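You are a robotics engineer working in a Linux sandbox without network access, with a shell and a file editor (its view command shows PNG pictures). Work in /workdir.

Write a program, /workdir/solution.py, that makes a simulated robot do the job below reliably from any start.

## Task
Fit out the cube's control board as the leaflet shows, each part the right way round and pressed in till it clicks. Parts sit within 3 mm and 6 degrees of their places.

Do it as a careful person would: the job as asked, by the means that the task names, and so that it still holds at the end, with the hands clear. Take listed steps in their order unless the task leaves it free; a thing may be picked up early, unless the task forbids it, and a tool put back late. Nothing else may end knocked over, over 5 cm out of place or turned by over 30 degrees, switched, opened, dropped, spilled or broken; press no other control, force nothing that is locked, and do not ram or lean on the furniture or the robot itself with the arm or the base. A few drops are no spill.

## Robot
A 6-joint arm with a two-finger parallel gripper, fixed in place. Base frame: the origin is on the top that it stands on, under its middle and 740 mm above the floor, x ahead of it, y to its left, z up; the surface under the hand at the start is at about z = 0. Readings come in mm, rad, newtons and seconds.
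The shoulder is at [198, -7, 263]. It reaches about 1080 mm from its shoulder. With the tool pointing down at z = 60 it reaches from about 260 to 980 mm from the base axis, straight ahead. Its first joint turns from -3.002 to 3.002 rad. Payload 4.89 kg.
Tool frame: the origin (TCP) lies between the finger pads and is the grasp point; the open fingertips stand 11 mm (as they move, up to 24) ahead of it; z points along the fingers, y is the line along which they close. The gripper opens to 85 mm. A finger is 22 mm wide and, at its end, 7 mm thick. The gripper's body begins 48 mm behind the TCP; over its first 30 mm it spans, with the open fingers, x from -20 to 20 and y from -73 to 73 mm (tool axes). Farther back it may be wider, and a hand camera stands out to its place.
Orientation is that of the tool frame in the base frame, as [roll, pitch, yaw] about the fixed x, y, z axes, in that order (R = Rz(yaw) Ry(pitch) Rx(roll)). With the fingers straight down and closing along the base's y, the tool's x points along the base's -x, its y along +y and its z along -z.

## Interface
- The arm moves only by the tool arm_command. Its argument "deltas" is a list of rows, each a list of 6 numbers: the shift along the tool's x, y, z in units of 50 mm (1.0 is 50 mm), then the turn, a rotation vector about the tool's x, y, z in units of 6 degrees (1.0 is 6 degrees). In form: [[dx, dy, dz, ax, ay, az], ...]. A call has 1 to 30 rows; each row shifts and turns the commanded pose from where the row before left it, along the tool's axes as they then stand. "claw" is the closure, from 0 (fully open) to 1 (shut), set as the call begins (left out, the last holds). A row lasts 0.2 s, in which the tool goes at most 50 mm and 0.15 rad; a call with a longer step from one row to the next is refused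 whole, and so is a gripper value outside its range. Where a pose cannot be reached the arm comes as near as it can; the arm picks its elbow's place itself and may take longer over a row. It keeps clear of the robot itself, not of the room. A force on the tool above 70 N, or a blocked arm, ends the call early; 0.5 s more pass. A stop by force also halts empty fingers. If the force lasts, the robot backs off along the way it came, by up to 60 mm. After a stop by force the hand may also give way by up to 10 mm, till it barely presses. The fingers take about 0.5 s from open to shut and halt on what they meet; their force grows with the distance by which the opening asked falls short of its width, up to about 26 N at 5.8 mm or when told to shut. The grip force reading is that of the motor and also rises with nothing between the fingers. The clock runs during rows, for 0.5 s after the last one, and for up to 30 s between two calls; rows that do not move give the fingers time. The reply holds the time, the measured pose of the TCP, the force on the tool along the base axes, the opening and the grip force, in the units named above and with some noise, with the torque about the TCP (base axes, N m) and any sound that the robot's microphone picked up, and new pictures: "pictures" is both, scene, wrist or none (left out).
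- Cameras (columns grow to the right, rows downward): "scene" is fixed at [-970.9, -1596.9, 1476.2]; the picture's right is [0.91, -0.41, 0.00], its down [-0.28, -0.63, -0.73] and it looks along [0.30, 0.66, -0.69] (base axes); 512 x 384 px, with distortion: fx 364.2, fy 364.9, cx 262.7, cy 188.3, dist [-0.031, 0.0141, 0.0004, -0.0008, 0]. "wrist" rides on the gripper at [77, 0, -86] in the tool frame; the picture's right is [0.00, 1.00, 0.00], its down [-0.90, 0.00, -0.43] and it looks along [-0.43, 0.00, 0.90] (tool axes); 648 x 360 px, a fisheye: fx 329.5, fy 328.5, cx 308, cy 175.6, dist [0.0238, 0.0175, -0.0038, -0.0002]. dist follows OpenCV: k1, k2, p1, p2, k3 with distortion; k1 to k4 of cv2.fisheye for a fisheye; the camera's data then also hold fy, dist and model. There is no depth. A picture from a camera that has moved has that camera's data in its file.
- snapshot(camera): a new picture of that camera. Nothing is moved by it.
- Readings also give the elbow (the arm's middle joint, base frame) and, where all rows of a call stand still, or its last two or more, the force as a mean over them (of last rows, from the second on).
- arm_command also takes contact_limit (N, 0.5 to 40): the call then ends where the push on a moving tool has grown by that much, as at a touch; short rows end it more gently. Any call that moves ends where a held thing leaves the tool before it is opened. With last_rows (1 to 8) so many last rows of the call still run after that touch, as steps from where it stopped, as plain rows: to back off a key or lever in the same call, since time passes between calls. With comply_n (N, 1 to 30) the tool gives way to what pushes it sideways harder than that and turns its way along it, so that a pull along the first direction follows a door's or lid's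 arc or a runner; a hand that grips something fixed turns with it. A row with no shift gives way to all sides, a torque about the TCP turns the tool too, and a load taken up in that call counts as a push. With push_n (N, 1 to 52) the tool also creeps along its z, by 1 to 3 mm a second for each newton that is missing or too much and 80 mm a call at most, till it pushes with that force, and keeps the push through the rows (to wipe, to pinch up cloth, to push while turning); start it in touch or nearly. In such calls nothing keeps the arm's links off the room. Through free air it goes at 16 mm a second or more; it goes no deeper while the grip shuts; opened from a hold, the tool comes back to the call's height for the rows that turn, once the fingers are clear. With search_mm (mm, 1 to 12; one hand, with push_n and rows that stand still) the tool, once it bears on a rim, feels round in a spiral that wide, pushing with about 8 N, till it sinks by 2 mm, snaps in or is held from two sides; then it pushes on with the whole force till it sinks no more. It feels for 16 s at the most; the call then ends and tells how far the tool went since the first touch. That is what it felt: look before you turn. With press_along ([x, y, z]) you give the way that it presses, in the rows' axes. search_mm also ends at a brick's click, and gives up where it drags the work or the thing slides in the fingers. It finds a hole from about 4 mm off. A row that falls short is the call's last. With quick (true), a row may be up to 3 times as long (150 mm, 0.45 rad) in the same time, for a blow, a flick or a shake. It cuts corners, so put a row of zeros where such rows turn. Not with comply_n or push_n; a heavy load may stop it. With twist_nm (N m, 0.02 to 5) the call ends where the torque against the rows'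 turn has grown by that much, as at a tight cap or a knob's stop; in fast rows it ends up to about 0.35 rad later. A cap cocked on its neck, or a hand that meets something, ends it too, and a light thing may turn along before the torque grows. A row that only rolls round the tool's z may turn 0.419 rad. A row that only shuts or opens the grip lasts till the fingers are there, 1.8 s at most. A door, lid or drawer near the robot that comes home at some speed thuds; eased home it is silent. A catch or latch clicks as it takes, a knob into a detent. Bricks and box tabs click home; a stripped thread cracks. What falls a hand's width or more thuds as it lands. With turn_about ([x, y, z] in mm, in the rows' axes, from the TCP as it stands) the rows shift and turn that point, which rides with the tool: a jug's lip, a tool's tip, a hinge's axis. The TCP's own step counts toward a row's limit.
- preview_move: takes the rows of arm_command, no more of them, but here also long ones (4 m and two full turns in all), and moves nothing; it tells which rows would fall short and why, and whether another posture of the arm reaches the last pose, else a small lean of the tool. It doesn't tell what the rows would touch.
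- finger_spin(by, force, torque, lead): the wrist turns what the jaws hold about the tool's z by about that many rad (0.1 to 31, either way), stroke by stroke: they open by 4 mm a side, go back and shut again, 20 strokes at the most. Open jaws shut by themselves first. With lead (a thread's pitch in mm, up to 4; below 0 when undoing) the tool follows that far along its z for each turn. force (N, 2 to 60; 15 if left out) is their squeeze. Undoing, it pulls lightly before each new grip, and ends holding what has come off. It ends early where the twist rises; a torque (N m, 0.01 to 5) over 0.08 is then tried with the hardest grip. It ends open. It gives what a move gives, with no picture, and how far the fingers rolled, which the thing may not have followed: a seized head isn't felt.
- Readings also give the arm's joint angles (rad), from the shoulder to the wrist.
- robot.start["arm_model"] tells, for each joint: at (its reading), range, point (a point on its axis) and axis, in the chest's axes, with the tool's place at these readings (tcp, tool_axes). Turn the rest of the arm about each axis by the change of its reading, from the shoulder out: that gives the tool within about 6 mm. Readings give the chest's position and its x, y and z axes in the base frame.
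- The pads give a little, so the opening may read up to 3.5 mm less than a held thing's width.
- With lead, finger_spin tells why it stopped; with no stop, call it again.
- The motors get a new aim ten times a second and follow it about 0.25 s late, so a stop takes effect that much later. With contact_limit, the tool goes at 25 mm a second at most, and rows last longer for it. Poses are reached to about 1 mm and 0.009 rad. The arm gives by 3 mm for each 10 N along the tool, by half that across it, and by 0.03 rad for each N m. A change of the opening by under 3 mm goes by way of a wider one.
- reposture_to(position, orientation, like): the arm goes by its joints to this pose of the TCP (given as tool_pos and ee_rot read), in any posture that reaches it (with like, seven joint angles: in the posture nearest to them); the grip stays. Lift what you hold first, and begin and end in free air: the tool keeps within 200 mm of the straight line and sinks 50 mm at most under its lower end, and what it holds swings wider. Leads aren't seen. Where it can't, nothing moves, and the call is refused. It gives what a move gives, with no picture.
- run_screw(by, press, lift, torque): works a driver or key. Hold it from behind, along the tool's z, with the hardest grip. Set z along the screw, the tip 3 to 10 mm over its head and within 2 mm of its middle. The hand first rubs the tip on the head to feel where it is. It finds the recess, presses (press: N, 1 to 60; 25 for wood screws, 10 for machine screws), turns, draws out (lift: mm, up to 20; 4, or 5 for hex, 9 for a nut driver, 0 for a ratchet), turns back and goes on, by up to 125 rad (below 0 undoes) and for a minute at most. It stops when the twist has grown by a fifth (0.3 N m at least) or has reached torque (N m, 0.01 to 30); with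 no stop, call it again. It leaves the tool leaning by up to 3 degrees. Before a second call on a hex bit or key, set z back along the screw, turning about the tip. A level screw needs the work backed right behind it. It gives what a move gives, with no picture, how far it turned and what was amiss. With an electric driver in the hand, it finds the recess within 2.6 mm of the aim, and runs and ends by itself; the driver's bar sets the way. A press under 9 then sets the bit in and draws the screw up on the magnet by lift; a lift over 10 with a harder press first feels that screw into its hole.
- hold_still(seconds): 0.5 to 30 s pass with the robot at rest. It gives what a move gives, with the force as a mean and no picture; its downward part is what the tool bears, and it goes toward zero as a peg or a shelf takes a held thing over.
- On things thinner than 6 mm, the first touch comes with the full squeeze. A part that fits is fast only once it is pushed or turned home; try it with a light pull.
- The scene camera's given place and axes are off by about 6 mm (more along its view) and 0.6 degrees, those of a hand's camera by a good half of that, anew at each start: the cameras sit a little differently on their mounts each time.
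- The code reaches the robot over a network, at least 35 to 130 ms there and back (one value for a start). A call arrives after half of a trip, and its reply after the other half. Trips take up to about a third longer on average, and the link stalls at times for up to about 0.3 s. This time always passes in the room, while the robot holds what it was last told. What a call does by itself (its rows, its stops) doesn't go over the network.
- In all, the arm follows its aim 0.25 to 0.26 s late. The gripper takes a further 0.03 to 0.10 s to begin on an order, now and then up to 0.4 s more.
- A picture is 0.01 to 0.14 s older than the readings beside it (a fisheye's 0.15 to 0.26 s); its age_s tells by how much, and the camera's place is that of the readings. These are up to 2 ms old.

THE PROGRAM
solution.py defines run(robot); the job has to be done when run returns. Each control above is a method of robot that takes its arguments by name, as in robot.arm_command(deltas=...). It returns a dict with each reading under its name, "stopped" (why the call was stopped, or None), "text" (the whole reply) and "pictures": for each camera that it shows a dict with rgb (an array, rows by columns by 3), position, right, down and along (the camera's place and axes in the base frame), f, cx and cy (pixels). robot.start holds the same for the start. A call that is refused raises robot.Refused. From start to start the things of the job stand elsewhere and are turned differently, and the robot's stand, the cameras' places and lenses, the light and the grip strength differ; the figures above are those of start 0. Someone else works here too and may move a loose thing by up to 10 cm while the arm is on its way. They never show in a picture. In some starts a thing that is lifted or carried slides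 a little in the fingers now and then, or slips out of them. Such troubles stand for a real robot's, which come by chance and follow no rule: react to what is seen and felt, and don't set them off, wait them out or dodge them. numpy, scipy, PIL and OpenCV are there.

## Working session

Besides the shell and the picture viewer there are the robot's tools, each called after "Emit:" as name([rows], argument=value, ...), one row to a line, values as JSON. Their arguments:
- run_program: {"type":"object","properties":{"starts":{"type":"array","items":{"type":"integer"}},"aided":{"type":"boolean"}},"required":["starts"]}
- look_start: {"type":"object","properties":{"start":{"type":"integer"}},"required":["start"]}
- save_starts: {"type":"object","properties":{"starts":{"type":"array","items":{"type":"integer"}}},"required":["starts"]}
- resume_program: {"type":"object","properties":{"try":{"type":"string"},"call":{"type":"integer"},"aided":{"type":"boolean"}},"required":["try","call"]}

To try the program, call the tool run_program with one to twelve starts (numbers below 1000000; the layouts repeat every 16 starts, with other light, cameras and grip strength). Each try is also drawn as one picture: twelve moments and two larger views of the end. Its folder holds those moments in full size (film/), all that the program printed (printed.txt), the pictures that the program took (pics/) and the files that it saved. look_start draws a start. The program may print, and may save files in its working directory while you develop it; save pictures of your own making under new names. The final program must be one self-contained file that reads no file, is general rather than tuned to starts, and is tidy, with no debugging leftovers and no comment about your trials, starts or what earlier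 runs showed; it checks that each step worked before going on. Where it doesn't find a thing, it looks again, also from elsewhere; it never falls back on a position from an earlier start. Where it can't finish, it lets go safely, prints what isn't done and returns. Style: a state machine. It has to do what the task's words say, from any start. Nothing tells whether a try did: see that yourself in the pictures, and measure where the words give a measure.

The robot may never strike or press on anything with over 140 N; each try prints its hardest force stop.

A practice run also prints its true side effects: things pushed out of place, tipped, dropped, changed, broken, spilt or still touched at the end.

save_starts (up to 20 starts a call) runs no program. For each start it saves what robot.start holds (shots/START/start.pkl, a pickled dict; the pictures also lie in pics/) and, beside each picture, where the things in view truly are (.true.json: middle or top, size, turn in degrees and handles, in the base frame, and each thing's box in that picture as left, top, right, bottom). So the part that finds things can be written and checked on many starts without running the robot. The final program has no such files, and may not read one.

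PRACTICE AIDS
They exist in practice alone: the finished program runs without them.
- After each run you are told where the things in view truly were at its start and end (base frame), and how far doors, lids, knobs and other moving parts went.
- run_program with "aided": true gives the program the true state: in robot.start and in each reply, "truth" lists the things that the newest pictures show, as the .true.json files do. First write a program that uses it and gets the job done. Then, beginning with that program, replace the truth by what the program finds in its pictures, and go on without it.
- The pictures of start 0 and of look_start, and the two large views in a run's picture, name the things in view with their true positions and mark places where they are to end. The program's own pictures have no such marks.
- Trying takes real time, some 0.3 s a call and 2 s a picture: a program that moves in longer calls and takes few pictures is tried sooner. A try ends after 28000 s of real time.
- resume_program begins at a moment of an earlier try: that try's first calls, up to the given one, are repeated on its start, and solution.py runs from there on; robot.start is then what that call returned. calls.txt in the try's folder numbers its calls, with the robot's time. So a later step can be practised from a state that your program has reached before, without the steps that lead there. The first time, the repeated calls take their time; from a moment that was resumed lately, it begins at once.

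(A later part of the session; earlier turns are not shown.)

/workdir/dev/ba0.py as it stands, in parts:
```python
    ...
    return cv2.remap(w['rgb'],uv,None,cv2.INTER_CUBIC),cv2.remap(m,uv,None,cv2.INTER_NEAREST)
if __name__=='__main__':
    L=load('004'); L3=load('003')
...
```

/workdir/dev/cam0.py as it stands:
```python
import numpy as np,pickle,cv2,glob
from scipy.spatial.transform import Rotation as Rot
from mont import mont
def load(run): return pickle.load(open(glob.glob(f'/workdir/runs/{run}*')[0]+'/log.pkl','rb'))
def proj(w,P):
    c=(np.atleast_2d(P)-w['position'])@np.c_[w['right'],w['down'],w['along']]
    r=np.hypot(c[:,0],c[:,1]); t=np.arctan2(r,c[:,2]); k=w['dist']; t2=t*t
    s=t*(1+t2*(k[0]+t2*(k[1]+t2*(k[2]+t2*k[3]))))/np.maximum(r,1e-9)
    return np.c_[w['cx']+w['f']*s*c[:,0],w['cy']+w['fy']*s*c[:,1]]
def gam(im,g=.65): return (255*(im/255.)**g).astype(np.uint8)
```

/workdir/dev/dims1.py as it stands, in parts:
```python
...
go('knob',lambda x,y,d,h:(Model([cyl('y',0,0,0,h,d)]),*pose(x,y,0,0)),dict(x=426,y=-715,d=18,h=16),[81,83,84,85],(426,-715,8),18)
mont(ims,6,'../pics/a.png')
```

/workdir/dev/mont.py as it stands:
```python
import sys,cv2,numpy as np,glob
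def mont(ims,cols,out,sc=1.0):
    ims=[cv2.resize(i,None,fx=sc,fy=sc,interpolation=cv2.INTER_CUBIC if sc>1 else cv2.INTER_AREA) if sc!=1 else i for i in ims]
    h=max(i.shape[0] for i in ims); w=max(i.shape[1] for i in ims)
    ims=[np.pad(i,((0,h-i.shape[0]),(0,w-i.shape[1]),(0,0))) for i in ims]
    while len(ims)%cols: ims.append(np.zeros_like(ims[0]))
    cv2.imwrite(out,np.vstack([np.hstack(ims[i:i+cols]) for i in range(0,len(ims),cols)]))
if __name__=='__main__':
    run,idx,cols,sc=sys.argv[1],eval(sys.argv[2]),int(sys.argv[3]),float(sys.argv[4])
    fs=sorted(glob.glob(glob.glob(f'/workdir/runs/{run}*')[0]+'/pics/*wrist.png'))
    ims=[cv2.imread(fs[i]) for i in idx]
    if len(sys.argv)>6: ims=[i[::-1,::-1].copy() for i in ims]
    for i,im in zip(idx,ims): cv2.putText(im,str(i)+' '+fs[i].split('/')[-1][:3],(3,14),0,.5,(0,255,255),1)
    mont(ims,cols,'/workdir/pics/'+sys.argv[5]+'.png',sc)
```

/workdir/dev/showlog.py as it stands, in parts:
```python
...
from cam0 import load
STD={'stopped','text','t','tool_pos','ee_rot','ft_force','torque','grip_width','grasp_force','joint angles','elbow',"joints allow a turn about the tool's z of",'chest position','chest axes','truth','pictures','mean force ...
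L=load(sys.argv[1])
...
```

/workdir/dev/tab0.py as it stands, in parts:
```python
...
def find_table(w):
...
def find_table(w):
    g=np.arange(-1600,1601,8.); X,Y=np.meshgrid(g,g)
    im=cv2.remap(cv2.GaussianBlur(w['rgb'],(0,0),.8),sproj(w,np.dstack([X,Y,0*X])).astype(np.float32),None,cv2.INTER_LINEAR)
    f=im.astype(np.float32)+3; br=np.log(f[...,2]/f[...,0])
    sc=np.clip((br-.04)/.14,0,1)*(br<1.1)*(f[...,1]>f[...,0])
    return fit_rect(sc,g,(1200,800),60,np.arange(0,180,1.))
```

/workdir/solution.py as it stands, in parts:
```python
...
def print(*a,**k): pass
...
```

Emit:
run_program(starts=[0,1,2,3,4,5,6,7], aided=true)

```text
start 0: the program ran to its end; ended at 32 s after 8 calls; force stops 0; side effects: none; picture: runs/007_start0/film.png
truly, at the start (base frame, mm): control board middle [300.0, -480.0, 19.0], turned -90.0 degrees; black processor module middle [224.0, -192.0, 7.0], turned 36.0 degrees; green regulator module middle [34.0, -428.0, 11.0], turned 64.0 degrees; purple gyro module middle [378.0, -272.0, 7.0], turned 97.0 degrees; blue radio module middle [328.0, -128.0, 7.0], turned -108.0 degrees; white display module middle [426.0, -91.0, 8.0], turned 124.0 degrees; red driver module middle [392.0, -195.0, 13.0], turned -21.0 degrees; red driver module middle [147.0, -234.0, 13.0], turned -48.0 degrees; red driver module middle [284.0, -265.0, 13.0], turned -58.0 degrees; yellow fuse middle [376.0, -700.0, 2.0], turned 127.0 degrees; yellow fuse middle [427.0, -414.0, 2.0], turned -37.0 degrees; yellow fuse middle [197.0, -713.0, 12.0], turned 106.0 degrees; green terminal block middle [80.0, -764.0, 12.0], turned 114.0 degrees; green terminal block middle [159.0, -713.0, 12.0], turned 11.0 degrees; green terminal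 block middle [444.0, -923.0, 7.0], turned -48.0 degrees; orange terminal block middle [184.0, -451.0, 7.0], turned 129.0 degrees
truly, at the end (base frame, mm): control board middle [300.0, -480.0, 19.0], turned -90.0 degrees; black processor module middle [224.0, -192.0, 7.0], turned 36.0 degrees; green regulator module middle [34.0, -428.0, 11.0], turned 64.0 degrees; purple gyro module middle [378.0, -272.0, 7.0], turned 97.0 degrees; blue radio module middle [328.0, -128.0, 7.0], turned -108.0 degrees; white display module middle [426.0, -91.0, 8.0], turned 124.0 degrees; red driver module middle [392.0, -195.0, 13.0], turned -21.0 degrees; red driver module middle [147.0, -234.0, 13.0], turned -48.0 degrees; red driver module middle [284.0, -265.0, 13.0], turned -58.0 degrees; yellow fuse middle [376.0, -700.0, 2.0], turned 127.0 degrees; yellow fuse middle [197.0, -713.0, 12.0], turned 106.0 degrees; green terminal block middle [80.0, -764.0, 12.0], turned 114.0 degrees; green terminal block middle [159.0, -713.0, 12.0], turned 11.0 degrees; green terminal block middle [444.0, -923.0, 7.0], turned -48.0 degrees; orange terminal block middle [184.0, -451.0, 7.0], turned 129.0 degrees; teal relay middle [162.0, -586.0, 13.0], turned -108.0 degrees

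start 1: the program ran to its end; ended at 35 s after 8 calls; force stops 0; side effects: none; picture: runs/007_start1/film.png
truly, at the start (base frame, mm): control board middle [300.0, 420.0, 19.0], turned -90.0 degrees; black processor module middle [372.0, 769.0, 7.0], turned -88.0 degrees; green regulator module middle [253.0, 832.0, 11.0], turned -173.0 degrees; blue radio module middle [350.0, 857.0, 7.0], turned 6.0 degrees; white display module middle [513.0, 742.0, 8.0], turned 102.0 degrees; red driver module middle [309.0, 617.0, 13.0], turned 3.0 degrees; red driver module middle [393.0, 638.0, 13.0], turned -12.0 degrees; red driver module middle [306.0, 705.0, 13.0], turned 76.0 degrees; yellow fuse middle [252.0, 156.0, 16.0], turned 114.0 degrees; green terminal block middle [486.0, 42.0, 12.0], turned -7.0 degrees; green terminal block middle [388.0, 140.0, 7.0], turned -79.0 degrees; orange terminal block middle [507.0, 134.0, 7.0], turned 123.0 degrees; teal relay middle [425.0, 14.0, 13.0], turned 44.0 degrees; grey knob middle [395.0, 221.0, 8.0], turned 144.0 degrees; grey knob middle [517.0, 173.0, 8.0], turned 122.0 degrees; leaflet middle [559.0, 420.0, 133.0], turned -90.0 degrees
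truly, at the end (base frame, mm): control board middle [300.0, 420.0, 19.0], turned -90.0 degrees; black processor module middle [372.0, 769.0, 7.0], turned -88.0 degrees; green regulator module middle [253.0, 832.0, 11.0], turned -173.0 degrees; blue radio module middle [350.0, 857.0, 7.0], turned 6.0 degrees; white display module middle [513.0, 742.0, 8.0], turned 102.0 degrees; red driver module middle [309.0, 617.0, 13.0], turned 3.0 degrees; red driver module middle [393.0, 638.0, 13.0], turned -12.0 degrees; red driver module middle [306.0, 705.0, 13.0], turned 76.0 degrees; yellow fuse middle [118.0, 488.0, 2.0], turned 24.0 degrees; yellow fuse middle [159.0, 351.0, 2.0], turned 55.0 degrees; yellow fuse middle [252.0, 156.0, 16.0], turned 114.0 degrees; green terminal block middle [486.0, 42.0, 12.0], turned -7.0 degrees; green terminal block middle [103.0, 280.0, 12.0], turned 156.0 degrees; green terminal block middle [388.0, 140.0, 7.0], turned -79.0 degrees; orange terminal block middle [507.0, 134.0, 7.0], turned 123.0 degrees; teal relay middle [425.0, 14.0, 13.0], turned 44.0 degrees

start 2: the program ran to its end; ended at 29 s after 7 calls; force stops 0; side effects: none; picture: runs/007_start2/film.png
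truly, at the start (base frame, mm): control board middle [540.0, -262.0, 19.0], turned 45.0 degrees; black processor module middle [548.0, 51.0, 7.0], turned 76.0 degrees; green regulator module middle [328.0, 44.0, 11.0], turned -119.0 degrees; purple gyro module middle [432.0, 216.0, 7.0], turned -24.0 degrees; blue radio module middle [474.0, 297.0, 7.0], turned -21.0 degrees; white display module middle [247.0, -5.0, 8.0], turned -54.0 degrees; red driver module middle [410.0, 4.0, 13.0], turned 177.0 degrees; red driver module middle [331.0, -102.0, 13.0], turned -2.0 degrees; red driver module middle [392.0, -129.0, 13.0], turned 153.0 degrees; yellow fuse middle [911.0, -220.0, 2.0], turned -29.0 degrees; yellow fuse middle [596.0, -518.0, 2.0], turned -20.0 degrees; green terminal block middle [883.0, -251.0, 12.0], turned 97.0 degrees; green terminal block middle [888.0, -386.0, 7.0], turned -158.0 degrees; green terminal block middle [731.0, -215.0, 7.0], turned -77.0 degrees; orange terminal block middle [619.0, 16.0, 7.0], turned -162.0 degrees; teal relay middle [824.0, -219.0, 13.0], turned 50.0 degrees
truly, at the end (base frame, mm): control board middle [540.0, -262.0, 19.0], turned 45.0 degrees; black processor module middle [548.0, 51.0, 7.0], turned 76.0 degrees; green regulator module middle [328.0, 44.0, 11.0], turned -119.0 degrees; blue radio module middle [474.0, 297.0, 7.0], turned -21.0 degrees; white display module middle [247.0, -5.0, 8.0], turned -54.0 degrees; red driver module middle [410.0, 4.0, 13.0], turned 177.0 degrees; red driver module middle [331.0, -102.0, 13.0], turned -2.0 degrees; red driver module middle [392.0, -129.0, 13.0], turned 153.0 degrees; yellow fuse middle [911.0, -220.0, 2.0], turned -29.0 degrees; yellow fuse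 middle [634.0, -403.0, 2.0], turned -23.0 degrees; yellow fuse middle [596.0, -518.0, 2.0], turned -20.0 degrees; green terminal block middle [883.0, -251.0, 12.0], turned 97.0 degrees; green terminal block middle [888.0, -386.0, 7.0], turned -158.0 degrees; green terminal block middle [731.0, -215.0, 7.0], turned -77.0 degrees; teal relay middle [824.0, -219.0, 13.0], turned 50.0 degrees; grey knob middle [926.0, -306.0, 8.0], turned -4.0 degrees

start 3: the program ran to its end; ended at 23 s after 5 calls; force stops 0; side effects: none; picture: runs/007_start3/film.png
truly, at the start (base frame, mm): control board middle [270.0, -250.0, 19.0], turned 180.0 degrees; black processor module middle [563.0, -466.0, 7.0], turned 168.0 degrees; green regulator module middle [553.0, -273.0, 11.0], turned 45.0 degrees; purple gyro module middle [216.0, -94.0, 7.0], turned 91.0 degrees; blue radio module middle [667.0, -137.0, 7.0], turned 61.0 degrees; white display module middle [685.0, -348.0, 8.0], turned 139.0 degrees; red driver module middle [518.0, -390.0, 13.0], turned -122.0 degrees; red driver module middle [364.0, -72.0, 13.0], turned -111.0 degrees; red driver module middle [508.0, -143.0, 13.0], turned -172.0 degrees; yellow fuse middle [248.0, -45.0, 2.0], turned -24.0 degrees; yellow fuse middle [307.0, -88.0, 2.0], turned -154.0 degrees; green terminal block middle [328.0, -373.0, 12.0], turned -104.0 degrees; green terminal block middle [176.0, -29.0, 7.0], turned -141.0 degrees; green terminal block middle [21.0, -259.0, 22.0], turned 114.0 degrees; orange terminal block middle [58.0, -388.0, 7.0], turned 19.0 degrees; teal relay middle [201.0, -376.0, 13.0], turned 107.0 degrees
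truly, at the end (base frame, mm): control board middle [270.0, -250.0, 19.0], turned 180.0 degrees; black processor module middle [563.0, -466.0, 7.0], turned 168.0 degrees; green regulator module middle [553.0, -273.0, 11.0], turned 45.0 degrees; purple gyro module middle [216.0, -94.0, 7.0], turned 91.0 degrees; blue radio module middle [667.0, -137.0, 7.0], turned 61.0 degrees; white display module middle [685.0, -348.0, 8.0], turned 139.0 degrees; red driver module middle [518.0, -390.0, 13.0], turned -122.0 degrees; red driver module middle [364.0, -72.0, 13.0], turned -111.0 degrees; red driver module middle [508.0, -143.0, 13.0], turned -172.0 degrees; yellow fuse middle [248.0, -45.0, 2.0], turned -24.0 degrees; yellow fuse middle [307.0, -88.0, 2.0], turned -154.0 degrees; green terminal block middle [176.0, -29.0, 7.0], turned -141.0 degrees; green terminal block middle [21.0, -259.0, 22.0], turned 114.0 degrees; orange terminal block middle [58.0, -388.0, 7.0], turned 19.0 degrees; grey knob middle [-119.0, -288.0, 8.0], turned 154.0 degrees; grey knob middle [-91.0, -358.0, 8.0], turned 35.0 degrees
none 370 170
none 370 -190

start 4: the program ran to its end; ended at 30 s after 8 calls; force stops 0; side effects: none; picture: runs/007_start4/film.png
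truly, at the start (base frame, mm): control board middle [480.0, 300.0, 19.0], turned 0.0 degrees; black processor module middle [271.0, 322.0, 7.0], turned -13.0 degrees; green regulator module middle [215.0, 230.0, 11.0], turned 168.0 degrees; purple gyro module middle [197.0, 419.0, 7.0], turned -36.0 degrees; blue radio module middle [73.0, 360.0, 7.0], turned 89.0 degrees; white display module middle [53.0, 423.0, 8.0], turned 38.0 degrees; red driver module middle [69.0, 244.0, 13.0], turned 115.0 degrees; red driver module middle [274.0, 206.0, 13.0], turned -147.0 degrees; red driver module middle [465.0, 120.0, 13.0], turned 163.0 degrees; yellow fuse middle [515.0, 427.0, 2.0], turned -123.0 degrees; yellow fuse middle [543.0, 123.0, 2.0], turned 21.0 degrees; yellow fuse middle [747.0, 319.0, 12.0], turned 10.0 degrees; green terminal block middle [704.0, 73.0, 12.0], turned 51.0 degrees; green terminal block middle [760.0, 92.0, 12.0], turned -138.0 degrees; green terminal block middle [789.0, 206.0, 7.0], turned -67.0 degrees; orange terminal block middle [486.0, 62.0, 7.0], turned -60.0 degrees
truly, at the end (base frame, mm): control board middle [480.0, 300.0, 19.0], turned 0.0 degrees; black processor module middle [271.0, 322.0, 7.0], turned -13.0 degrees; green regulator module middle [215.0, 230.0, 11.0], turned 168.0 degrees; purple gyro module middle [197.0, 419.0, 7.0], turned -36.0 degrees; blue radio module middle [73.0, 360.0, 7.0], turned 89.0 degrees; white display module middle [53.0, 423.0, 8.0], turned 38.0 degrees; red driver module middle [69.0, 244.0, 13.0], turned 115.0 degrees; red driver module middle [274.0, 206.0, 13.0], turned -147.0 degrees; red driver module middle [465.0, 120.0, 13.0], turned 163.0 degrees; yellow fuse middle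 [543.0, 123.0, 2.0], turned 21.0 degrees; green terminal block middle [789.0, 206.0, 7.0], turned -67.0 degrees; orange terminal block middle [486.0, 62.0, 7.0], turned -60.0 degrees; teal relay middle [857.0, 334.0, 13.0], turned 12.0 degrees
short -370 -190

start 5: the program ran to its end; ended at 28 s after 7 calls; force stops 0; side effects: none; picture: runs/007_start5/film.png
truly, at the start (base frame, mm): control board middle [516.0, -134.0, 19.0], turned -49.0 degrees; black processor module middle [344.0, 39.0, 7.0], turned 3.0 degrees; green regulator module middle [287.0, -27.0, 11.0], turned -171.0 degrees; purple gyro module middle [383.0, 107.0, 7.0], turned -67.0 degrees; blue radio module middle [370.0, 179.0, 7.0], turned -161.0 degrees; white display module middle [459.0, 125.0, 8.0], turned -130.0 degrees; red driver module middle [491.0, 177.0, 13.0], turned 169.0 degrees; red driver module middle [432.0, 313.0, 13.0], turned 4.0 degrees; red driver module middle [410.0, -225.0, 13.0], turned 20.0 degrees; yellow fuse middle [831.0, -389.0, 2.0], turned 12.0 degrees; yellow fuse middle [407.0, -357.0, 2.0], turned -71.0 degrees; yellow fuse middle [897.0, -239.0, 2.0], turned 176.0 degrees; green terminal block middle [846.0, -220.0, 12.0], turned 86.0 degrees; green terminal block middle [929.0, -132.0, 7.0], turned -146.0 degrees; green terminal block middle [537.0, -339.0, 7.0], turned 56.0 degrees; orange terminal block middle [716.0, -227.0, 7.0], turned -30.0 degrees
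truly, at the end (base frame, mm): control board middle [516.0, -134.0, 19.0], turned -49.0 degrees; black processor module middle [344.0, 39.0, 7.0], turned 3.0 degrees; green regulator module middle [287.0, -27.0, 11.0], turned -171.0 degrees; purple gyro module middle [383.0, 107.0, 7.0], turned -67.0 degrees; blue radio module middle [370.0, 179.0, 7.0], turned -161.0 degrees; white display module middle [459.0, 125.0, 8.0], turned -130.0 degrees; red driver module middle [491.0, 177.0, 13.0], turned 169.0 degrees; red driver module middle [410.0, -225.0, 13.0], turned 20.0 degrees; yellow fuse middle [831.0, -389.0, 2.0], turned 12.0 degrees; yellow fuse middle [407.0, -357.0, 2.0], turned -71.0 degrees; yellow fuse middle [897.0, -239.0, 2.0], turned 176.0 degrees; green terminal block middle [846.0, -220.0, 12.0], turned 86.0 degrees; green terminal block middle [929.0, -132.0, 7.0], turned -146.0 degrees; green terminal block middle [537.0, -339.0, 7.0], turned 56.0 degrees; orange terminal block middle [716.0, -227.0, 7.0], turned -30.0 degrees; teal relay middle [760.0, -486.0, 13.0], turned 167.0 degrees

start 6: the program ran to its end; ended at 30 s after 7 calls; force stops 0; side effects: none; picture: runs/007_start6/film.png
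truly, at the start (base frame, mm): control board middle [300.0, -430.0, 19.0], turned -90.0 degrees; black processor module middle [317.0, -6.0, 7.0], turned -32.0 degrees; green regulator module middle [359.0, -118.0, 11.0], turned 127.0 degrees; purple gyro module middle [228.0, -178.0, 7.0], turned -115.0 degrees; blue radio module middle [487.0, -5.0, 7.0], turned 154.0 degrees; white display module middle [392.0, -33.0, 8.0], turned -15.0 degrees; red driver module middle [424.0, -129.0, 13.0], turned -80.0 degrees; red driver module middle [340.0, -202.0, 13.0], turned -46.0 degrees; red driver module middle [401.0, -197.0, 13.0], turned -128.0 degrees; yellow fuse middle [112.0, -375.0, 2.0], turned -98.0 degrees; yellow fuse middle [114.0, -536.0, 2.0], turned -43.0 degrees; yellow fuse middle [45.0, -593.0, 2.0], turned -111.0 degrees; green terminal block middle [411.0, -628.0, 12.0], turned 70.0 degrees; green terminal block middle [190.0, -529.0, 7.0], turned 43.0 degrees; green terminal block middle [350.0, -685.0, 7.0], turned -58.0 degrees; orange terminal block middle [379.0, -730.0, 7.0], turned -177.0 degrees
truly, at the end (base frame, mm): control board middle [300.0, -430.0, 19.0], turned -90.0 degrees; black processor module middle [317.0, -6.0, 7.0], turned -32.0 degrees; green regulator module middle [359.0, -118.0, 11.0], turned 127.0 degrees; purple gyro module middle [228.0, -178.0, 7.0], turned -115.0 degrees; blue radio module middle [487.0, -5.0, 7.0], turned 154.0 degrees; white display module middle [392.0, -33.0, 8.0], turned -15.0 degrees; red driver module middle [424.0, -129.0, 13.0], turned -80.0 degrees; red driver module middle [340.0, -202.0, 13.0], turned -46.0 degrees; red driver module middle [401.0, -197.0, 13.0], turned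 -128.0 degrees; yellow fuse middle [112.0, -375.0, 2.0], turned -98.0 degrees; yellow fuse middle [114.0, -536.0, 2.0], turned -43.0 degrees; yellow fuse middle [45.0, -593.0, 2.0], turned -111.0 degrees; green terminal block middle [411.0, -628.0, 12.0], turned 70.0 degrees; green terminal block middle [190.0, -529.0, 7.0], turned 43.0 degrees; green terminal block middle [350.0, -685.0, 7.0], turned -58.0 degrees; orange terminal block middle [379.0, -730.0, 7.0], turned -177.0 degrees

start 7: the program ran to its end; ended at 33 s after 8 calls; force stops 0; side effects: none; picture: runs/007_start7/film.png
truly, at the start (base frame, mm): control board middle [473.0, 86.0, 19.0], turned 139.0 degrees; black processor module middle [535.0, 297.0, 7.0], turned 20.0 degrees; green regulator module middle [602.0, 255.0, 11.0], turned 31.0 degrees; purple gyro module middle [845.0, 347.0, 7.0], turned 58.0 degrees; blue radio module middle [692.0, 159.0, 7.0], turned -163.0 degrees; white display module middle [645.0, 208.0, 8.0], turned 41.0 degrees; red driver module middle [854.0, 214.0, 13.0], turned 113.0 degrees; red driver module middle [741.0, 254.0, 13.0], turned -118.0 degrees; red driver module middle [741.0, 337.0, 13.0], turned -52.0 degrees; yellow fuse middle [227.0, 101.0, 2.0], turned -32.0 degrees; yellow fuse middle [409.0, -53.0, 2.0], turned 103.0 degrees; yellow fuse middle [390.0, -298.0, 2.0], turned 154.0 degrees; green terminal block middle [377.0, -139.0, 12.0], turned 55.0 degrees; green terminal block middle [178.0, -173.0, 7.0], turned 127.0 degrees; green terminal block middle [491.0, -113.0, 7.0], turned 116.0 degrees; orange terminal block middle [441.0, -211.0, 7.0], turned 161.0 degrees
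truly, at the end (base frame, mm): control board middle [473.0, 86.0, 19.0], turned 139.0 degrees; black processor module middle [535.0, 297.0, 7.0], turned 20.0 degrees; green regulator module middle [602.0, 255.0, 11.0], turned 31.0 degrees; purple gyro module middle [845.0, 347.0, 7.0], turned 58.0 degrees; blue radio module middle [692.0, 159.0, 7.0], turned -163.0 degrees; white display module middle [645.0, 208.0, 8.0], turned 41.0 degrees; red driver module middle [854.0, 214.0, 13.0], turned 113.0 degrees; red driver module middle [741.0, 254.0, 13.0], turned -118.0 degrees; red driver module middle [741.0, 337.0, 13.0], turned -52.0 degrees; yellow fuse middle [227.0, 101.0, 2.0], turned -32.0 degrees; yellow fuse middle [409.0, -53.0, 2.0], turned 103.0 degrees; yellow fuse middle [390.0, -298.0, 2.0], turned 154.0 degrees; green terminal block middle [377.0, -139.0, 12.0], turned 55.0 degrees; green terminal block middle [178.0, -173.0, 7.0], turned 127.0 degrees; green terminal block middle [491.0, -113.0, 7.0], turned 116.0 degrees; orange terminal block middle [441.0, -211.0, 7.0], turned 161.0 degrees
short 0 120
short 0 -190
```

Emit:
run_program(starts=[8,9,10,11,12,13,14,15], aided=true)

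```text
start 8: the program ran to its end; ended at 30 s after 8 calls; force stops 0; side effects: none; picture: runs/008_start8/film.png
truly, at the start (base frame, mm): control board middle [398.0, -177.0, 19.0], turned 107.0 degrees; black processor module middle [796.0, -95.0, 7.0], turned -96.0 degrees; green regulator module middle [648.0, -277.0, 11.0], turned -119.0 degrees; purple gyro module middle [615.0, -370.0, 7.0], turned 142.0 degrees; blue radio module middle [688.0, -532.0, 7.0], turned 129.0 degrees; white display module middle [721.0, -335.0, 8.0], turned 28.0 degrees; red driver module middle [689.0, -415.0, 13.0], turned -89.0 degrees; red driver module middle [559.0, -391.0, 13.0], turned -75.0 degrees; red driver module middle [796.0, -358.0, 13.0], turned -65.0 degrees; yellow fuse middle [167.0, -531.0, 2.0], turned -140.0 degrees; yellow fuse middle [226.0, -257.0, 2.0], turned -112.0 degrees; green terminal block middle [201.0, -396.0, 12.0], turned -89.0 degrees; green terminal block middle [181.0, -373.0, 7.0], turned -21.0 degrees; green terminal block middle [77.0, -379.0, 7.0], turned 109.0 degrees; orange terminal block middle [100.0, -420.0, 7.0], turned -85.0 degrees; teal relay middle [125.0, -287.0, 23.0], turned -10.0 degrees
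truly, at the end (base frame, mm): control board middle [398.0, -177.0, 19.0], turned 107.0 degrees; black processor module middle [796.0, -95.0, 7.0], turned -96.0 degrees; green regulator module middle [648.0, -277.0, 11.0], turned -119.0 degrees; purple gyro module middle [615.0, -370.0, 7.0], turned 142.0 degrees; blue radio module middle [688.0, -532.0, 7.0], turned 129.0 degrees; white display module middle [721.0, -335.0, 8.0], turned 28.0 degrees; red driver module middle [689.0, -415.0, 13.0], turned -89.0 degrees; red driver module middle [559.0, -391.0, 13.0], turned -75.0 degrees; red driver module middle [796.0, -358.0, 13.0], turned -65.0 degrees; yellow fuse middle [195.0, -81.0, 2.0], turned 115.0 degrees; yellow fuse middle [226.0, -257.0, 2.0], turned -112.0 degrees; green terminal block middle [201.0, -396.0, 12.0], turned -89.0 degrees; green terminal block middle [181.0, -373.0, 7.0], turned -21.0 degrees; green terminal block middle [77.0, -379.0, 7.0], turned 109.0 degrees; orange terminal block middle [100.0, -420.0, 7.0], turned -85.0 degrees; teal relay middle [125.0, -287.0, 23.0], turned -10.0 degrees

start 9: the program ran to its end; ended at 30 s after 7 calls; force stops 0; side effects: none; picture: runs/008_start9/film.png
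truly, at the start (base frame, mm): control board middle [478.0, -43.0, 19.0], turned -41.0 degrees; black processor module middle [201.0, -23.0, 7.0], turned -117.0 degrees; green regulator module middle [333.0, -153.0, 11.0], turned -153.0 degrees; purple gyro module middle [307.0, 119.0, 7.0], turned -91.0 degrees; blue radio module middle [303.0, 326.0, 7.0], turned 79.0 degrees; white display module middle [253.0, -92.0, 8.0], turned -33.0 degrees; red driver module middle [176.0, 156.0, 13.0], turned 148.0 degrees; red driver module middle [312.0, 243.0, 13.0], turned 89.0 degrees; red driver module middle [221.0, 237.0, 13.0], turned -48.0 degrees; yellow fuse middle [713.0, -191.0, 2.0], turned 162.0 degrees; yellow fuse middle [842.0, -239.0, 2.0], turned 96.0 degrees; yellow fuse middle [629.0, -223.0, 12.0], turned 148.0 degrees; green terminal block middle [648.0, -134.0, 12.0], turned -164.0 degrees; green terminal block middle [525.0, -340.0, 12.0], turned -53.0 degrees; green terminal block middle [706.0, -105.0, 7.0], turned 39.0 degrees; orange terminal block middle [594.0, -170.0, 7.0], turned -101.0 degrees
truly, at the end (base frame, mm): control board middle [478.0, -43.0, 19.0], turned -41.0 degrees; black processor module middle [201.0, -23.0, 7.0], turned -117.0 degrees; green regulator module middle [333.0, -153.0, 11.0], turned -153.0 degrees; purple gyro module middle [307.0, 119.0, 7.0], turned -91.0 degrees; blue radio module middle [303.0, 326.0, 7.0], turned 79.0 degrees; white display module middle [253.0, -92.0, 8.0], turned -33.0 degrees; red driver module middle [176.0, 156.0, 13.0], turned 148.0 degrees; red driver module middle [312.0, 243.0, 13.0], turned 89.0 degrees; red driver module middle [221.0, 237.0, 13.0], turned -48.0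 degrees; yellow fuse middle [713.0, -191.0, 2.0], turned 162.0 degrees; yellow fuse middle [842.0, -239.0, 2.0], turned 96.0 degrees; yellow fuse middle [629.0, -223.0, 12.0], turned 148.0 degrees; green terminal block middle [648.0, -134.0, 12.0], turned -164.0 degrees; green terminal block middle [525.0, -340.0, 12.0], turned -53.0 degrees; green terminal block middle [706.0, -105.0, 7.0], turned 39.0 degrees; orange terminal block middle [594.0, -170.0, 7.0], turned -101.0 degrees

start 10: the program ran to its end; ended at 32 s after 7 calls; force stops 0; side effects: none; picture: runs/008_start10/film.png
truly, at the start (base frame, mm): control board middle [330.0, -394.0, 19.0], turned -88.0 degrees; black processor module middle [231.0, -152.0, 7.0], turned -86.0 degrees; green regulator module middle [384.0, -164.0, 11.0], turned -124.0 degrees; blue radio module middle [430.0, 69.0, 7.0], turned -60.0 degrees; white display module middle [399.0, -94.0, 8.0], turned 118.0 degrees; red driver module middle [368.0, 3.0, 13.0], turned -165.0 degrees; red driver module middle [339.0, 63.0, 13.0], turned 8.0 degrees; red driver module middle [94.0, -407.0, 13.0], turned 42.0 degrees; yellow fuse middle [409.0, -777.0, 2.0], turned -106.0 degrees; yellow fuse middle [395.0, -584.0, 2.0], turned -55.0 degrees; green terminal block middle [73.0, -684.0, 12.0], turned -52.0 degrees; green terminal block middle [94.0, -741.0, 7.0], turned 52.0 degrees; green terminal block middle [182.0, -611.0, 7.0], turned 74.0 degrees; teal relay middle [294.0, -803.0, 13.0], turned 59.0 degrees; grey knob middle [373.0, -641.0, 8.0], turned 22.0 degrees
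truly, at the end (base frame, mm): control board middle [330.0, -394.0, 19.0], turned -88.0 degrees; black processor module middle [231.0, -152.0, 7.0], turned -86.0 degrees; green regulator module middle [384.0, -164.0, 11.0], turned -124.0 degrees; white display module middle [399.0, -94.0, 8.0], turned 118.0 degrees; red driver module middle [368.0, 3.0, 13.0], turned -165.0 degrees; red driver module middle [339.0, 63.0, 13.0], turned 8.0 degrees; red driver module middle [94.0, -407.0, 13.0], turned 42.0 degrees; yellow fuse middle [172.0, -522.0, 2.0], turned 42.0 degrees; yellow fuse middle [395.0, -584.0, 2.0], turned -55.0 degrees; green terminal block middle [73.0, -684.0, 12.0], turned -52.0 degrees; green terminal block middle [94.0, -741.0, 7.0], turned 52.0 degrees; green terminal block middle [182.0, -611.0, 7.0], turned 74.0 degrees; teal relay middle [294.0, -803.0, 13.0], turned 59.0 degrees; grey knob middle [449.0, -651.0, 8.0], turned 109.0 degrees; connector holder middle [265.0, -647.0, 9.0], turned -90.0 degrees
short -370 170
short 0 120
short 370 170
none -370 -190

start 11: the program ran to its end; ended at 29 s after 7 calls; force stops 0; side effects: none; picture: runs/008_start11/film.png
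truly, at the start (base frame, mm): control board middle [499.0, -197.0, 19.0], turned -94.0 degrees; black processor module middle [292.0, -2.0, 7.0], turned -41.0 degrees; green regulator module middle [354.0, -40.0, 11.0], turned -41.0 degrees; purple gyro module middle [302.0, 187.0, 7.0], turned 166.0 degrees; blue radio module middle [278.0, 251.0, 7.0], turned -88.0 degrees; white display module middle [451.0, 102.0, 8.0], turned -102.0 degrees; red driver module middle [386.0, 53.0, 13.0], turned 25.0 degrees; red driver module middle [542.0, 243.0, 13.0], turned -44.0 degrees; red driver module middle [417.0, 159.0, 13.0], turned 64.0 degrees; yellow fuse middle [816.0, -260.0, 2.0], turned 2.0 degrees; yellow fuse middle [772.0, -233.0, 2.0], turned 97.0 degrees; green terminal block middle [948.0, -314.0, 7.0], turned -144.0 degrees; green terminal block middle [926.0, -196.0, 7.0], turned 64.0 degrees; orange terminal block middle [596.0, -416.0, 7.0], turned 135.0 degrees; teal relay middle [698.0, -460.0, 13.0], turned -58.0 degrees; grey knob middle [853.0, -210.0, 8.0], turned 128.0 degrees
truly, at the end (base frame, mm): control board middle [499.0, -197.0, 19.0], turned -94.0 degrees; black processor module middle [292.0, -2.0, 7.0], turned -41.0 degrees; green regulator module middle [354.0, -40.0, 11.0], turned -41.0 degrees; purple gyro module middle [302.0, 187.0, 7.0], turned 166.0 degrees; blue radio module middle [278.0, 251.0, 7.0], turned -88.0 degrees; white display module middle [451.0, 102.0, 8.0], turned -102.0 degrees; red driver module middle [386.0, 53.0, 13.0], turned 25.0 degrees; red driver module middle [417.0, 159.0, 13.0], turned 64.0 degrees; yellow fuse middle [844.0, -450.0, 2.0], turned -164.0 degrees; green terminal block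 middle [787.0, -404.0, 12.0], turned -97.0 degrees; green terminal block middle [948.0, -314.0, 7.0], turned -144.0 degrees; green terminal block middle [926.0, -196.0, 7.0], turned 64.0 degrees; orange terminal block middle [596.0, -416.0, 7.0], turned 135.0 degrees; teal relay middle [698.0, -460.0, 13.0], turned -58.0 degrees; grey knob middle [847.0, -369.0, 8.0], turned 151.0 degrees

start 12: the program ran to its end; ended at 31 s after 8 calls; force stops 0; side effects: none; picture: runs/008_start12/film.png
truly, at the start (base frame, mm): control board middle [540.0, -118.0, 19.0], turned -46.0 degrees; black processor module middle [323.0, 51.0, 7.0], turned 147.0 degrees; green regulator module middle [287.0, -100.0, 11.0], turned -101.0 degrees; purple gyro module middle [363.0, 123.0, 7.0], turned 105.0 degrees; blue radio module middle [445.0, 118.0, 7.0], turned 22.0 degrees; white display module middle [459.0, -284.0, 8.0], turned -42.0 degrees; red driver module middle [536.0, 272.0, 13.0], turned -89.0 degrees; red driver module middle [442.0, 246.0, 13.0], turned 15.0 degrees; red driver module middle [331.0, 168.0, 13.0], turned -11.0 degrees; yellow fuse middle [873.0, -343.0, 2.0], turned -92.0 degrees; yellow fuse middle [903.0, -311.0, 2.0], turned -22.0 degrees; yellow fuse middle [413.0, -231.0, 2.0], turned -151.0 degrees; green terminal block middle [555.0, -357.0, 12.0], turned 138.0 degrees; green terminal block middle [866.0, -180.0, 7.0], turned -126.0 degrees; green terminal block middle [750.0, -221.0, 7.0], turned 74.0 degrees; orange terminal block middle [528.0, -401.0, 7.0], turned -2.0 degrees
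truly, at the end (base frame, mm): control board middle [540.0, -118.0, 19.0], turned -46.0 degrees; black processor module middle [323.0, 51.0, 7.0], turned 147.0 degrees; green regulator module middle [287.0, -100.0, 11.0], turned -101.0 degrees; purple gyro module middle [363.0, 123.0, 7.0], turned 105.0 degrees; blue radio module middle [445.0, 118.0, 7.0], turned 22.0 degrees; white display module middle [459.0, -284.0, 8.0], turned -42.0 degrees; red driver module middle [536.0, 272.0, 13.0], turned -89.0 degrees; red driver module middle [331.0, 168.0, 13.0], turned -11.0 degrees; yellow fuse middle [873.0, -343.0, 2.0], turned -92.0 degrees; yellow fuse middle [903.0, -311.0, 2.0], turned -22.0 degrees; yellow fuse middle [413.0, -231.0, 2.0], turned -151.0 degrees; green terminal block middle [555.0, -357.0, 12.0], turned 138.0 degrees; green terminal block middle [866.0, -180.0, 7.0], turned -126.0 degrees; green terminal block middle [750.0, -221.0, 7.0], turned 74.0 degrees; orange terminal block middle [528.0, -401.0, 7.0], turned -2.0 degrees; teal relay middle [789.0, -434.0, 13.0], turned 127.0 degrees

start 13: the program ran to its end; ended at 28 s after 7 calls; force stops 0; side effects: none; picture: runs/008_start13/film.png
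truly, at the start (base frame, mm): control board middle [521.0, -94.0, 19.0], turned -48.0 degrees; black processor module middle [476.0, 213.0, 7.0], turned -159.0 degrees; green regulator module middle [432.0, -243.0, 11.0], turned 171.0 degrees; purple gyro module middle [548.0, 178.0, 7.0], turned -84.0 degrees; blue radio module middle [379.0, 148.0, 7.0], turned 156.0 degrees; white display module middle [415.0, 269.0, 8.0], turned -49.0 degrees; red driver module middle [369.0, -198.0, 13.0], turned 136.0 degrees; red driver module middle [520.0, 284.0, 13.0], turned 63.0 degrees; red driver module middle [271.0, 200.0, 13.0], turned -171.0 degrees; yellow fuse middle [523.0, -292.0, 2.0], turned 40.0 degrees; yellow fuse middle [664.0, -219.0, 2.0], turned -68.0 degrees; green terminal block middle [619.0, -298.0, 12.0], turned -4.0 degrees; green terminal block middle [609.0, -385.0, 7.0], turned 19.0 degrees; grey knob middle [493.0, -259.0, 8.0], turned -34.0 degrees; grey knob middle [793.0, -409.0, 8.0], turned -18.0 degrees; grey knob middle [911.0, -395.0, 8.0], turned -25.0 degrees
truly, at the end (base frame, mm): control board middle [521.0, -94.0, 19.0], turned -48.0 degrees; black processor module middle [476.0, 213.0, 7.0], turned -159.0 degrees; green regulator module middle [432.0, -243.0, 11.0], turned 171.0 degrees; purple gyro module middle [548.0, 178.0, 7.0], turned -84.0 degrees; blue radio module middle [379.0, 148.0, 7.0], turned 156.0 degrees; white display module middle [415.0, 269.0, 8.0], turned -49.0 degrees; red driver module middle [369.0, -198.0, 13.0], turned 136.0 degrees; red driver module middle [271.0, 200.0, 13.0], turned -171.0 degrees; yellow fuse middle [838.0, -257.0, 2.0], turned -128.0 degrees; yellow fuse middle [523.0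, -292.0, 2.0], turned 40.0 degrees; yellow fuse middle [664.0, -219.0, 2.0], turned -68.0 degrees; green terminal block middle [619.0, -298.0, 12.0], turned -4.0 degrees; green terminal block middle [609.0, -385.0, 7.0], turned 19.0 degrees; teal relay middle [884.0, -309.0, 13.0], turned 53.0 degrees; grey knob middle [493.0, -259.0, 8.0], turned -34.0 degrees; grey knob middle [793.0, -409.0, 8.0], turned -18.0 degrees

start 14: the program ran to its end; ended at 31 s after 8 calls; force stops 0; side effects: none; picture: runs/008_start14/film.png
truly, at the start (base frame, mm): control board middle [300.0, -480.0, 19.0], turned -90.0 degrees; black processor module middle [225.0, -194.0, 7.0], turned -100.0 degrees; green regulator module middle [147.0, -504.0, 11.0], turned 7.0 degrees; purple gyro module middle [167.0, -332.0, 7.0], turned 31.0 degrees; blue radio module middle [501.0, -122.0, 7.0], turned -61.0 degrees; white display module middle [260.0, -29.0, 8.0], turned -156.0 degrees; red driver module middle [320.0, -202.0, 13.0], turned -25.0 degrees; red driver module middle [520.0, -178.0, 13.0], turned 76.0 degrees; red driver module middle [394.0, -272.0, 13.0], turned 97.0 degrees; yellow fuse middle [141.0, -413.0, 2.0], turned 149.0 degrees; yellow fuse middle [391.0, -827.0, 2.0], turned 0.0 degrees; yellow fuse middle [143.0, -666.0, 2.0], turned -135.0 degrees; green terminal block middle [376.0, -687.0, 12.0], turned 24.0 degrees; green terminal block middle [377.0, -886.0, 7.0], turned -42.0 degrees; green terminal block middle [225.0, -844.0, 7.0], turned 85.0 degrees; orange terminal block middle [466.0, -880.0, 7.0], turned 54.0 degrees
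truly, at the end (base frame, mm): control board middle [300.0, -480.0, 19.0], turned -90.0 degrees; black processor module middle [225.0, -194.0, 7.0], turned -100.0 degrees; green regulator module middle [147.0, -504.0, 11.0], turned 7.0 degrees; purple gyro module middle [167.0, -332.0, 7.0], turned 31.0 degrees; white display module middle [260.0, -29.0, 8.0], turned -156.0 degrees; red driver module middle [320.0, -202.0, 13.0], turned -25.0 degrees; red driver module middle [520.0, -178.0, 13.0], turned 76.0 degrees; red driver module middle [394.0, -272.0, 13.0], turned 97.0 degrees; yellow fuse middle [141.0, -413.0, 2.0], turned 149.0 degrees; yellow fuse middle [391.0, -827.0, 2.0], turned 0.0 degrees; yellow fuse middle [143.0, -666.0, 2.0], turned -135.0 degrees; green terminal block middle [376.0, -687.0, 12.0], turned 24.0 degrees; green terminal block middle [377.0, -886.0, 7.0], turned -42.0 degrees; green terminal block middle [225.0, -844.0, 7.0], turned 85.0 degrees; orange terminal block middle [466.0, -880.0, 7.0], turned 54.0 degrees; teal relay middle [94.0, -746.0, 13.0], turned 17.0 degrees

start 15: the program ran to its end; ended at 25 s after 6 calls; force stops 0; side effects: none; picture: runs/008_start15/film.png
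truly, at the start (base frame, mm): control board middle [250.0, -430.0, 19.0], turned -90.0 degrees; black processor module middle [84.0, -240.0, 7.0], turned 158.0 degrees; green regulator module middle [175.0, -173.0, 11.0], turned -102.0 degrees; purple gyro module middle [312.0, 13.0, 7.0], turned 61.0 degrees; blue radio module middle [372.0, -218.0, 7.0], turned 15.0 degrees; white display module middle [318.0, -111.0, 8.0], turned -94.0 degrees; red driver module middle [460.0, -144.0, 13.0], turned 48.0 degrees; red driver module middle [374.0, -340.0, 13.0], turned 16.0 degrees; red driver module middle [447.0, -74.0, 13.0], turned -16.0 degrees; green terminal block middle [363.0, -659.0, 12.0], turned -147.0 degrees; green terminal block middle [475.0, -744.0, 7.0], turned 146.0 degrees; teal relay middle [383.0, -594.0, 13.0], turned 88.0 degrees; grey knob middle [374.0, -503.0, 8.0], turned 13.0 degrees; leaflet middle [509.0, -424.0, 133.0], turned -91.0 degrees
truly, at the end (base frame, mm): control board middle [250.0, -430.0, 19.0], turned -90.0 degrees; black processor module middle [84.0, -240.0, 7.0], turned 158.0 degrees; green regulator module middle [175.0, -173.0, 11.0], turned -102.0 degrees; purple gyro module middle [312.0, 13.0, 7.0], turned 61.0 degrees; blue radio module middle [372.0, -218.0, 7.0], turned 15.0 degrees; white display module middle [318.0, -111.0, 8.0], turned -94.0 degrees; red driver module middle [460.0, -144.0, 13.0], turned 48.0 degrees; red driver module middle [374.0, -340.0, 13.0], turned 16.0 degrees; yellow fuse middle [84.0, -454.0, 2.0], turned 90.0 degrees; yellow fuse middle [101.0, -592.0, 2.0], turned 159.0 degrees; green terminal block middle [475.0, -744.0, 7.0], turned 146.0 degrees; green terminal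 block middle [30.0, -474.0, 7.0], turned 141.0 degrees; orange terminal block middle [230.0, -697.0, 23.0], turned 7.0 degrees; teal relay middle [383.0, -594.0, 13.0], turned 88.0 degrees; grey knob middle [51.0, -580.0, 8.0], turned -70.0 degrees; grey knob middle [374.0, -503.0, 8.0], turned 13.0 degrees
none -370 -190
```

```bash
cd /workdir/dev; cat > layouts.py <<'EOF'
from cam0 import *; from tab0 import find_table
import json,collections
SH={'control board':'board','black processor module':'cpu','green regulator module':'regulator','purple gyro module':'gyro','blue radio module':'radio','white display module':'display','red driver module':'driver','yellow fuse':'fuse','green terminal block':'green','orange terminal block':'orange','teal relay':'relay','grey knob':'knob','leaflet':'leaflet','connector holder':'holder'}
if __name__=='__main__':
  ALL={}; ims=[]; kinds=collections.Counter()
  for s in range(16):
    L=load(f'00[78]_start{s}/'); th={}
    for o in L:
        for t in o.get('truth',[]): th[(t['name'],tuple(t['centre']))]=dict(t,name=SH.get(t['name'],t['name']))
    T=ALL[s]=list(th.values())
    im=np.full((520,520,3),255,np.uint8); _,c,ang=find_table(L[0]['pictures']['scene']); k=.36
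    px=lambda p:np.round((np.array(p)[...,:2]-c)*(k,-k)+260).astype(int)
    def rect(c,sz,a,col): cv2.polylines(im,[px(cv2.boxPoints((tuple(c[:2]),tuple(sz[:2]),a)))],True,col,1)
    rect(c,(1200,800),ang,(200,100,0)); rect((0,0),(320,320),0,(0,0,0)); cv2.circle(im,px((-110,-130)),8,(0,0,0),-1); cv2.circle(im,px((60,0)),20,(0,0,0))
    for t in T:
        col=(0,0,255) if t['tilt']>20 else (0,120,0)
        rect(t['centre'],t['size'],t['yaw'],col); cv2.putText(im,t['name'][:3],px(t['centre'])+(4,-4),0,.35,col)
        if t['tilt']>20 or t['name']=='board':
            a=np.radians(t['yaw']+(-90 if t['tilt']>20 else 90)); cv2.line(im,px(t['centre']),px(np.array(t['centre'][:2])+60*np.array([np.cos(a),np.sin(a)])),col)
        kinds[(t['name'],t['tilt'],tuple(t['foot_top_z']))]+=1
    cv2.putText(im,f'{s} n={len(T)}',(3,16),0,.6,(0,0,0)); ims.append(im)
  json.dump(ALL,open('truth.json','w')); mont(ims,4,'../pics/a.png')
  print(sorted(kinds.items()))
EOF
python3 layouts.py
```

```text
Traceback (most recent call last):
  File "/workdir/dev/layouts.py", line 7, in <module>
    L=load(f'00[78]_start{s}/'); th={}
  File "/workdir/dev/cam0.py", line 4, in load
    def load(run): return pickle.load(open(glob.glob(f'/workdir/runs/{run}*')[0]+'/log.pkl','rb'))
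                                      ~~~~^^^^^^^^^^^^^^^^^^^^^^^^^^^^^^^^^^^^^^^^^^^^^^^^^^^^^^^
FileNotFoundError: [Errno 2] No such file or directory: '/workdir/runs/007_start0/film/log.pkl'
```

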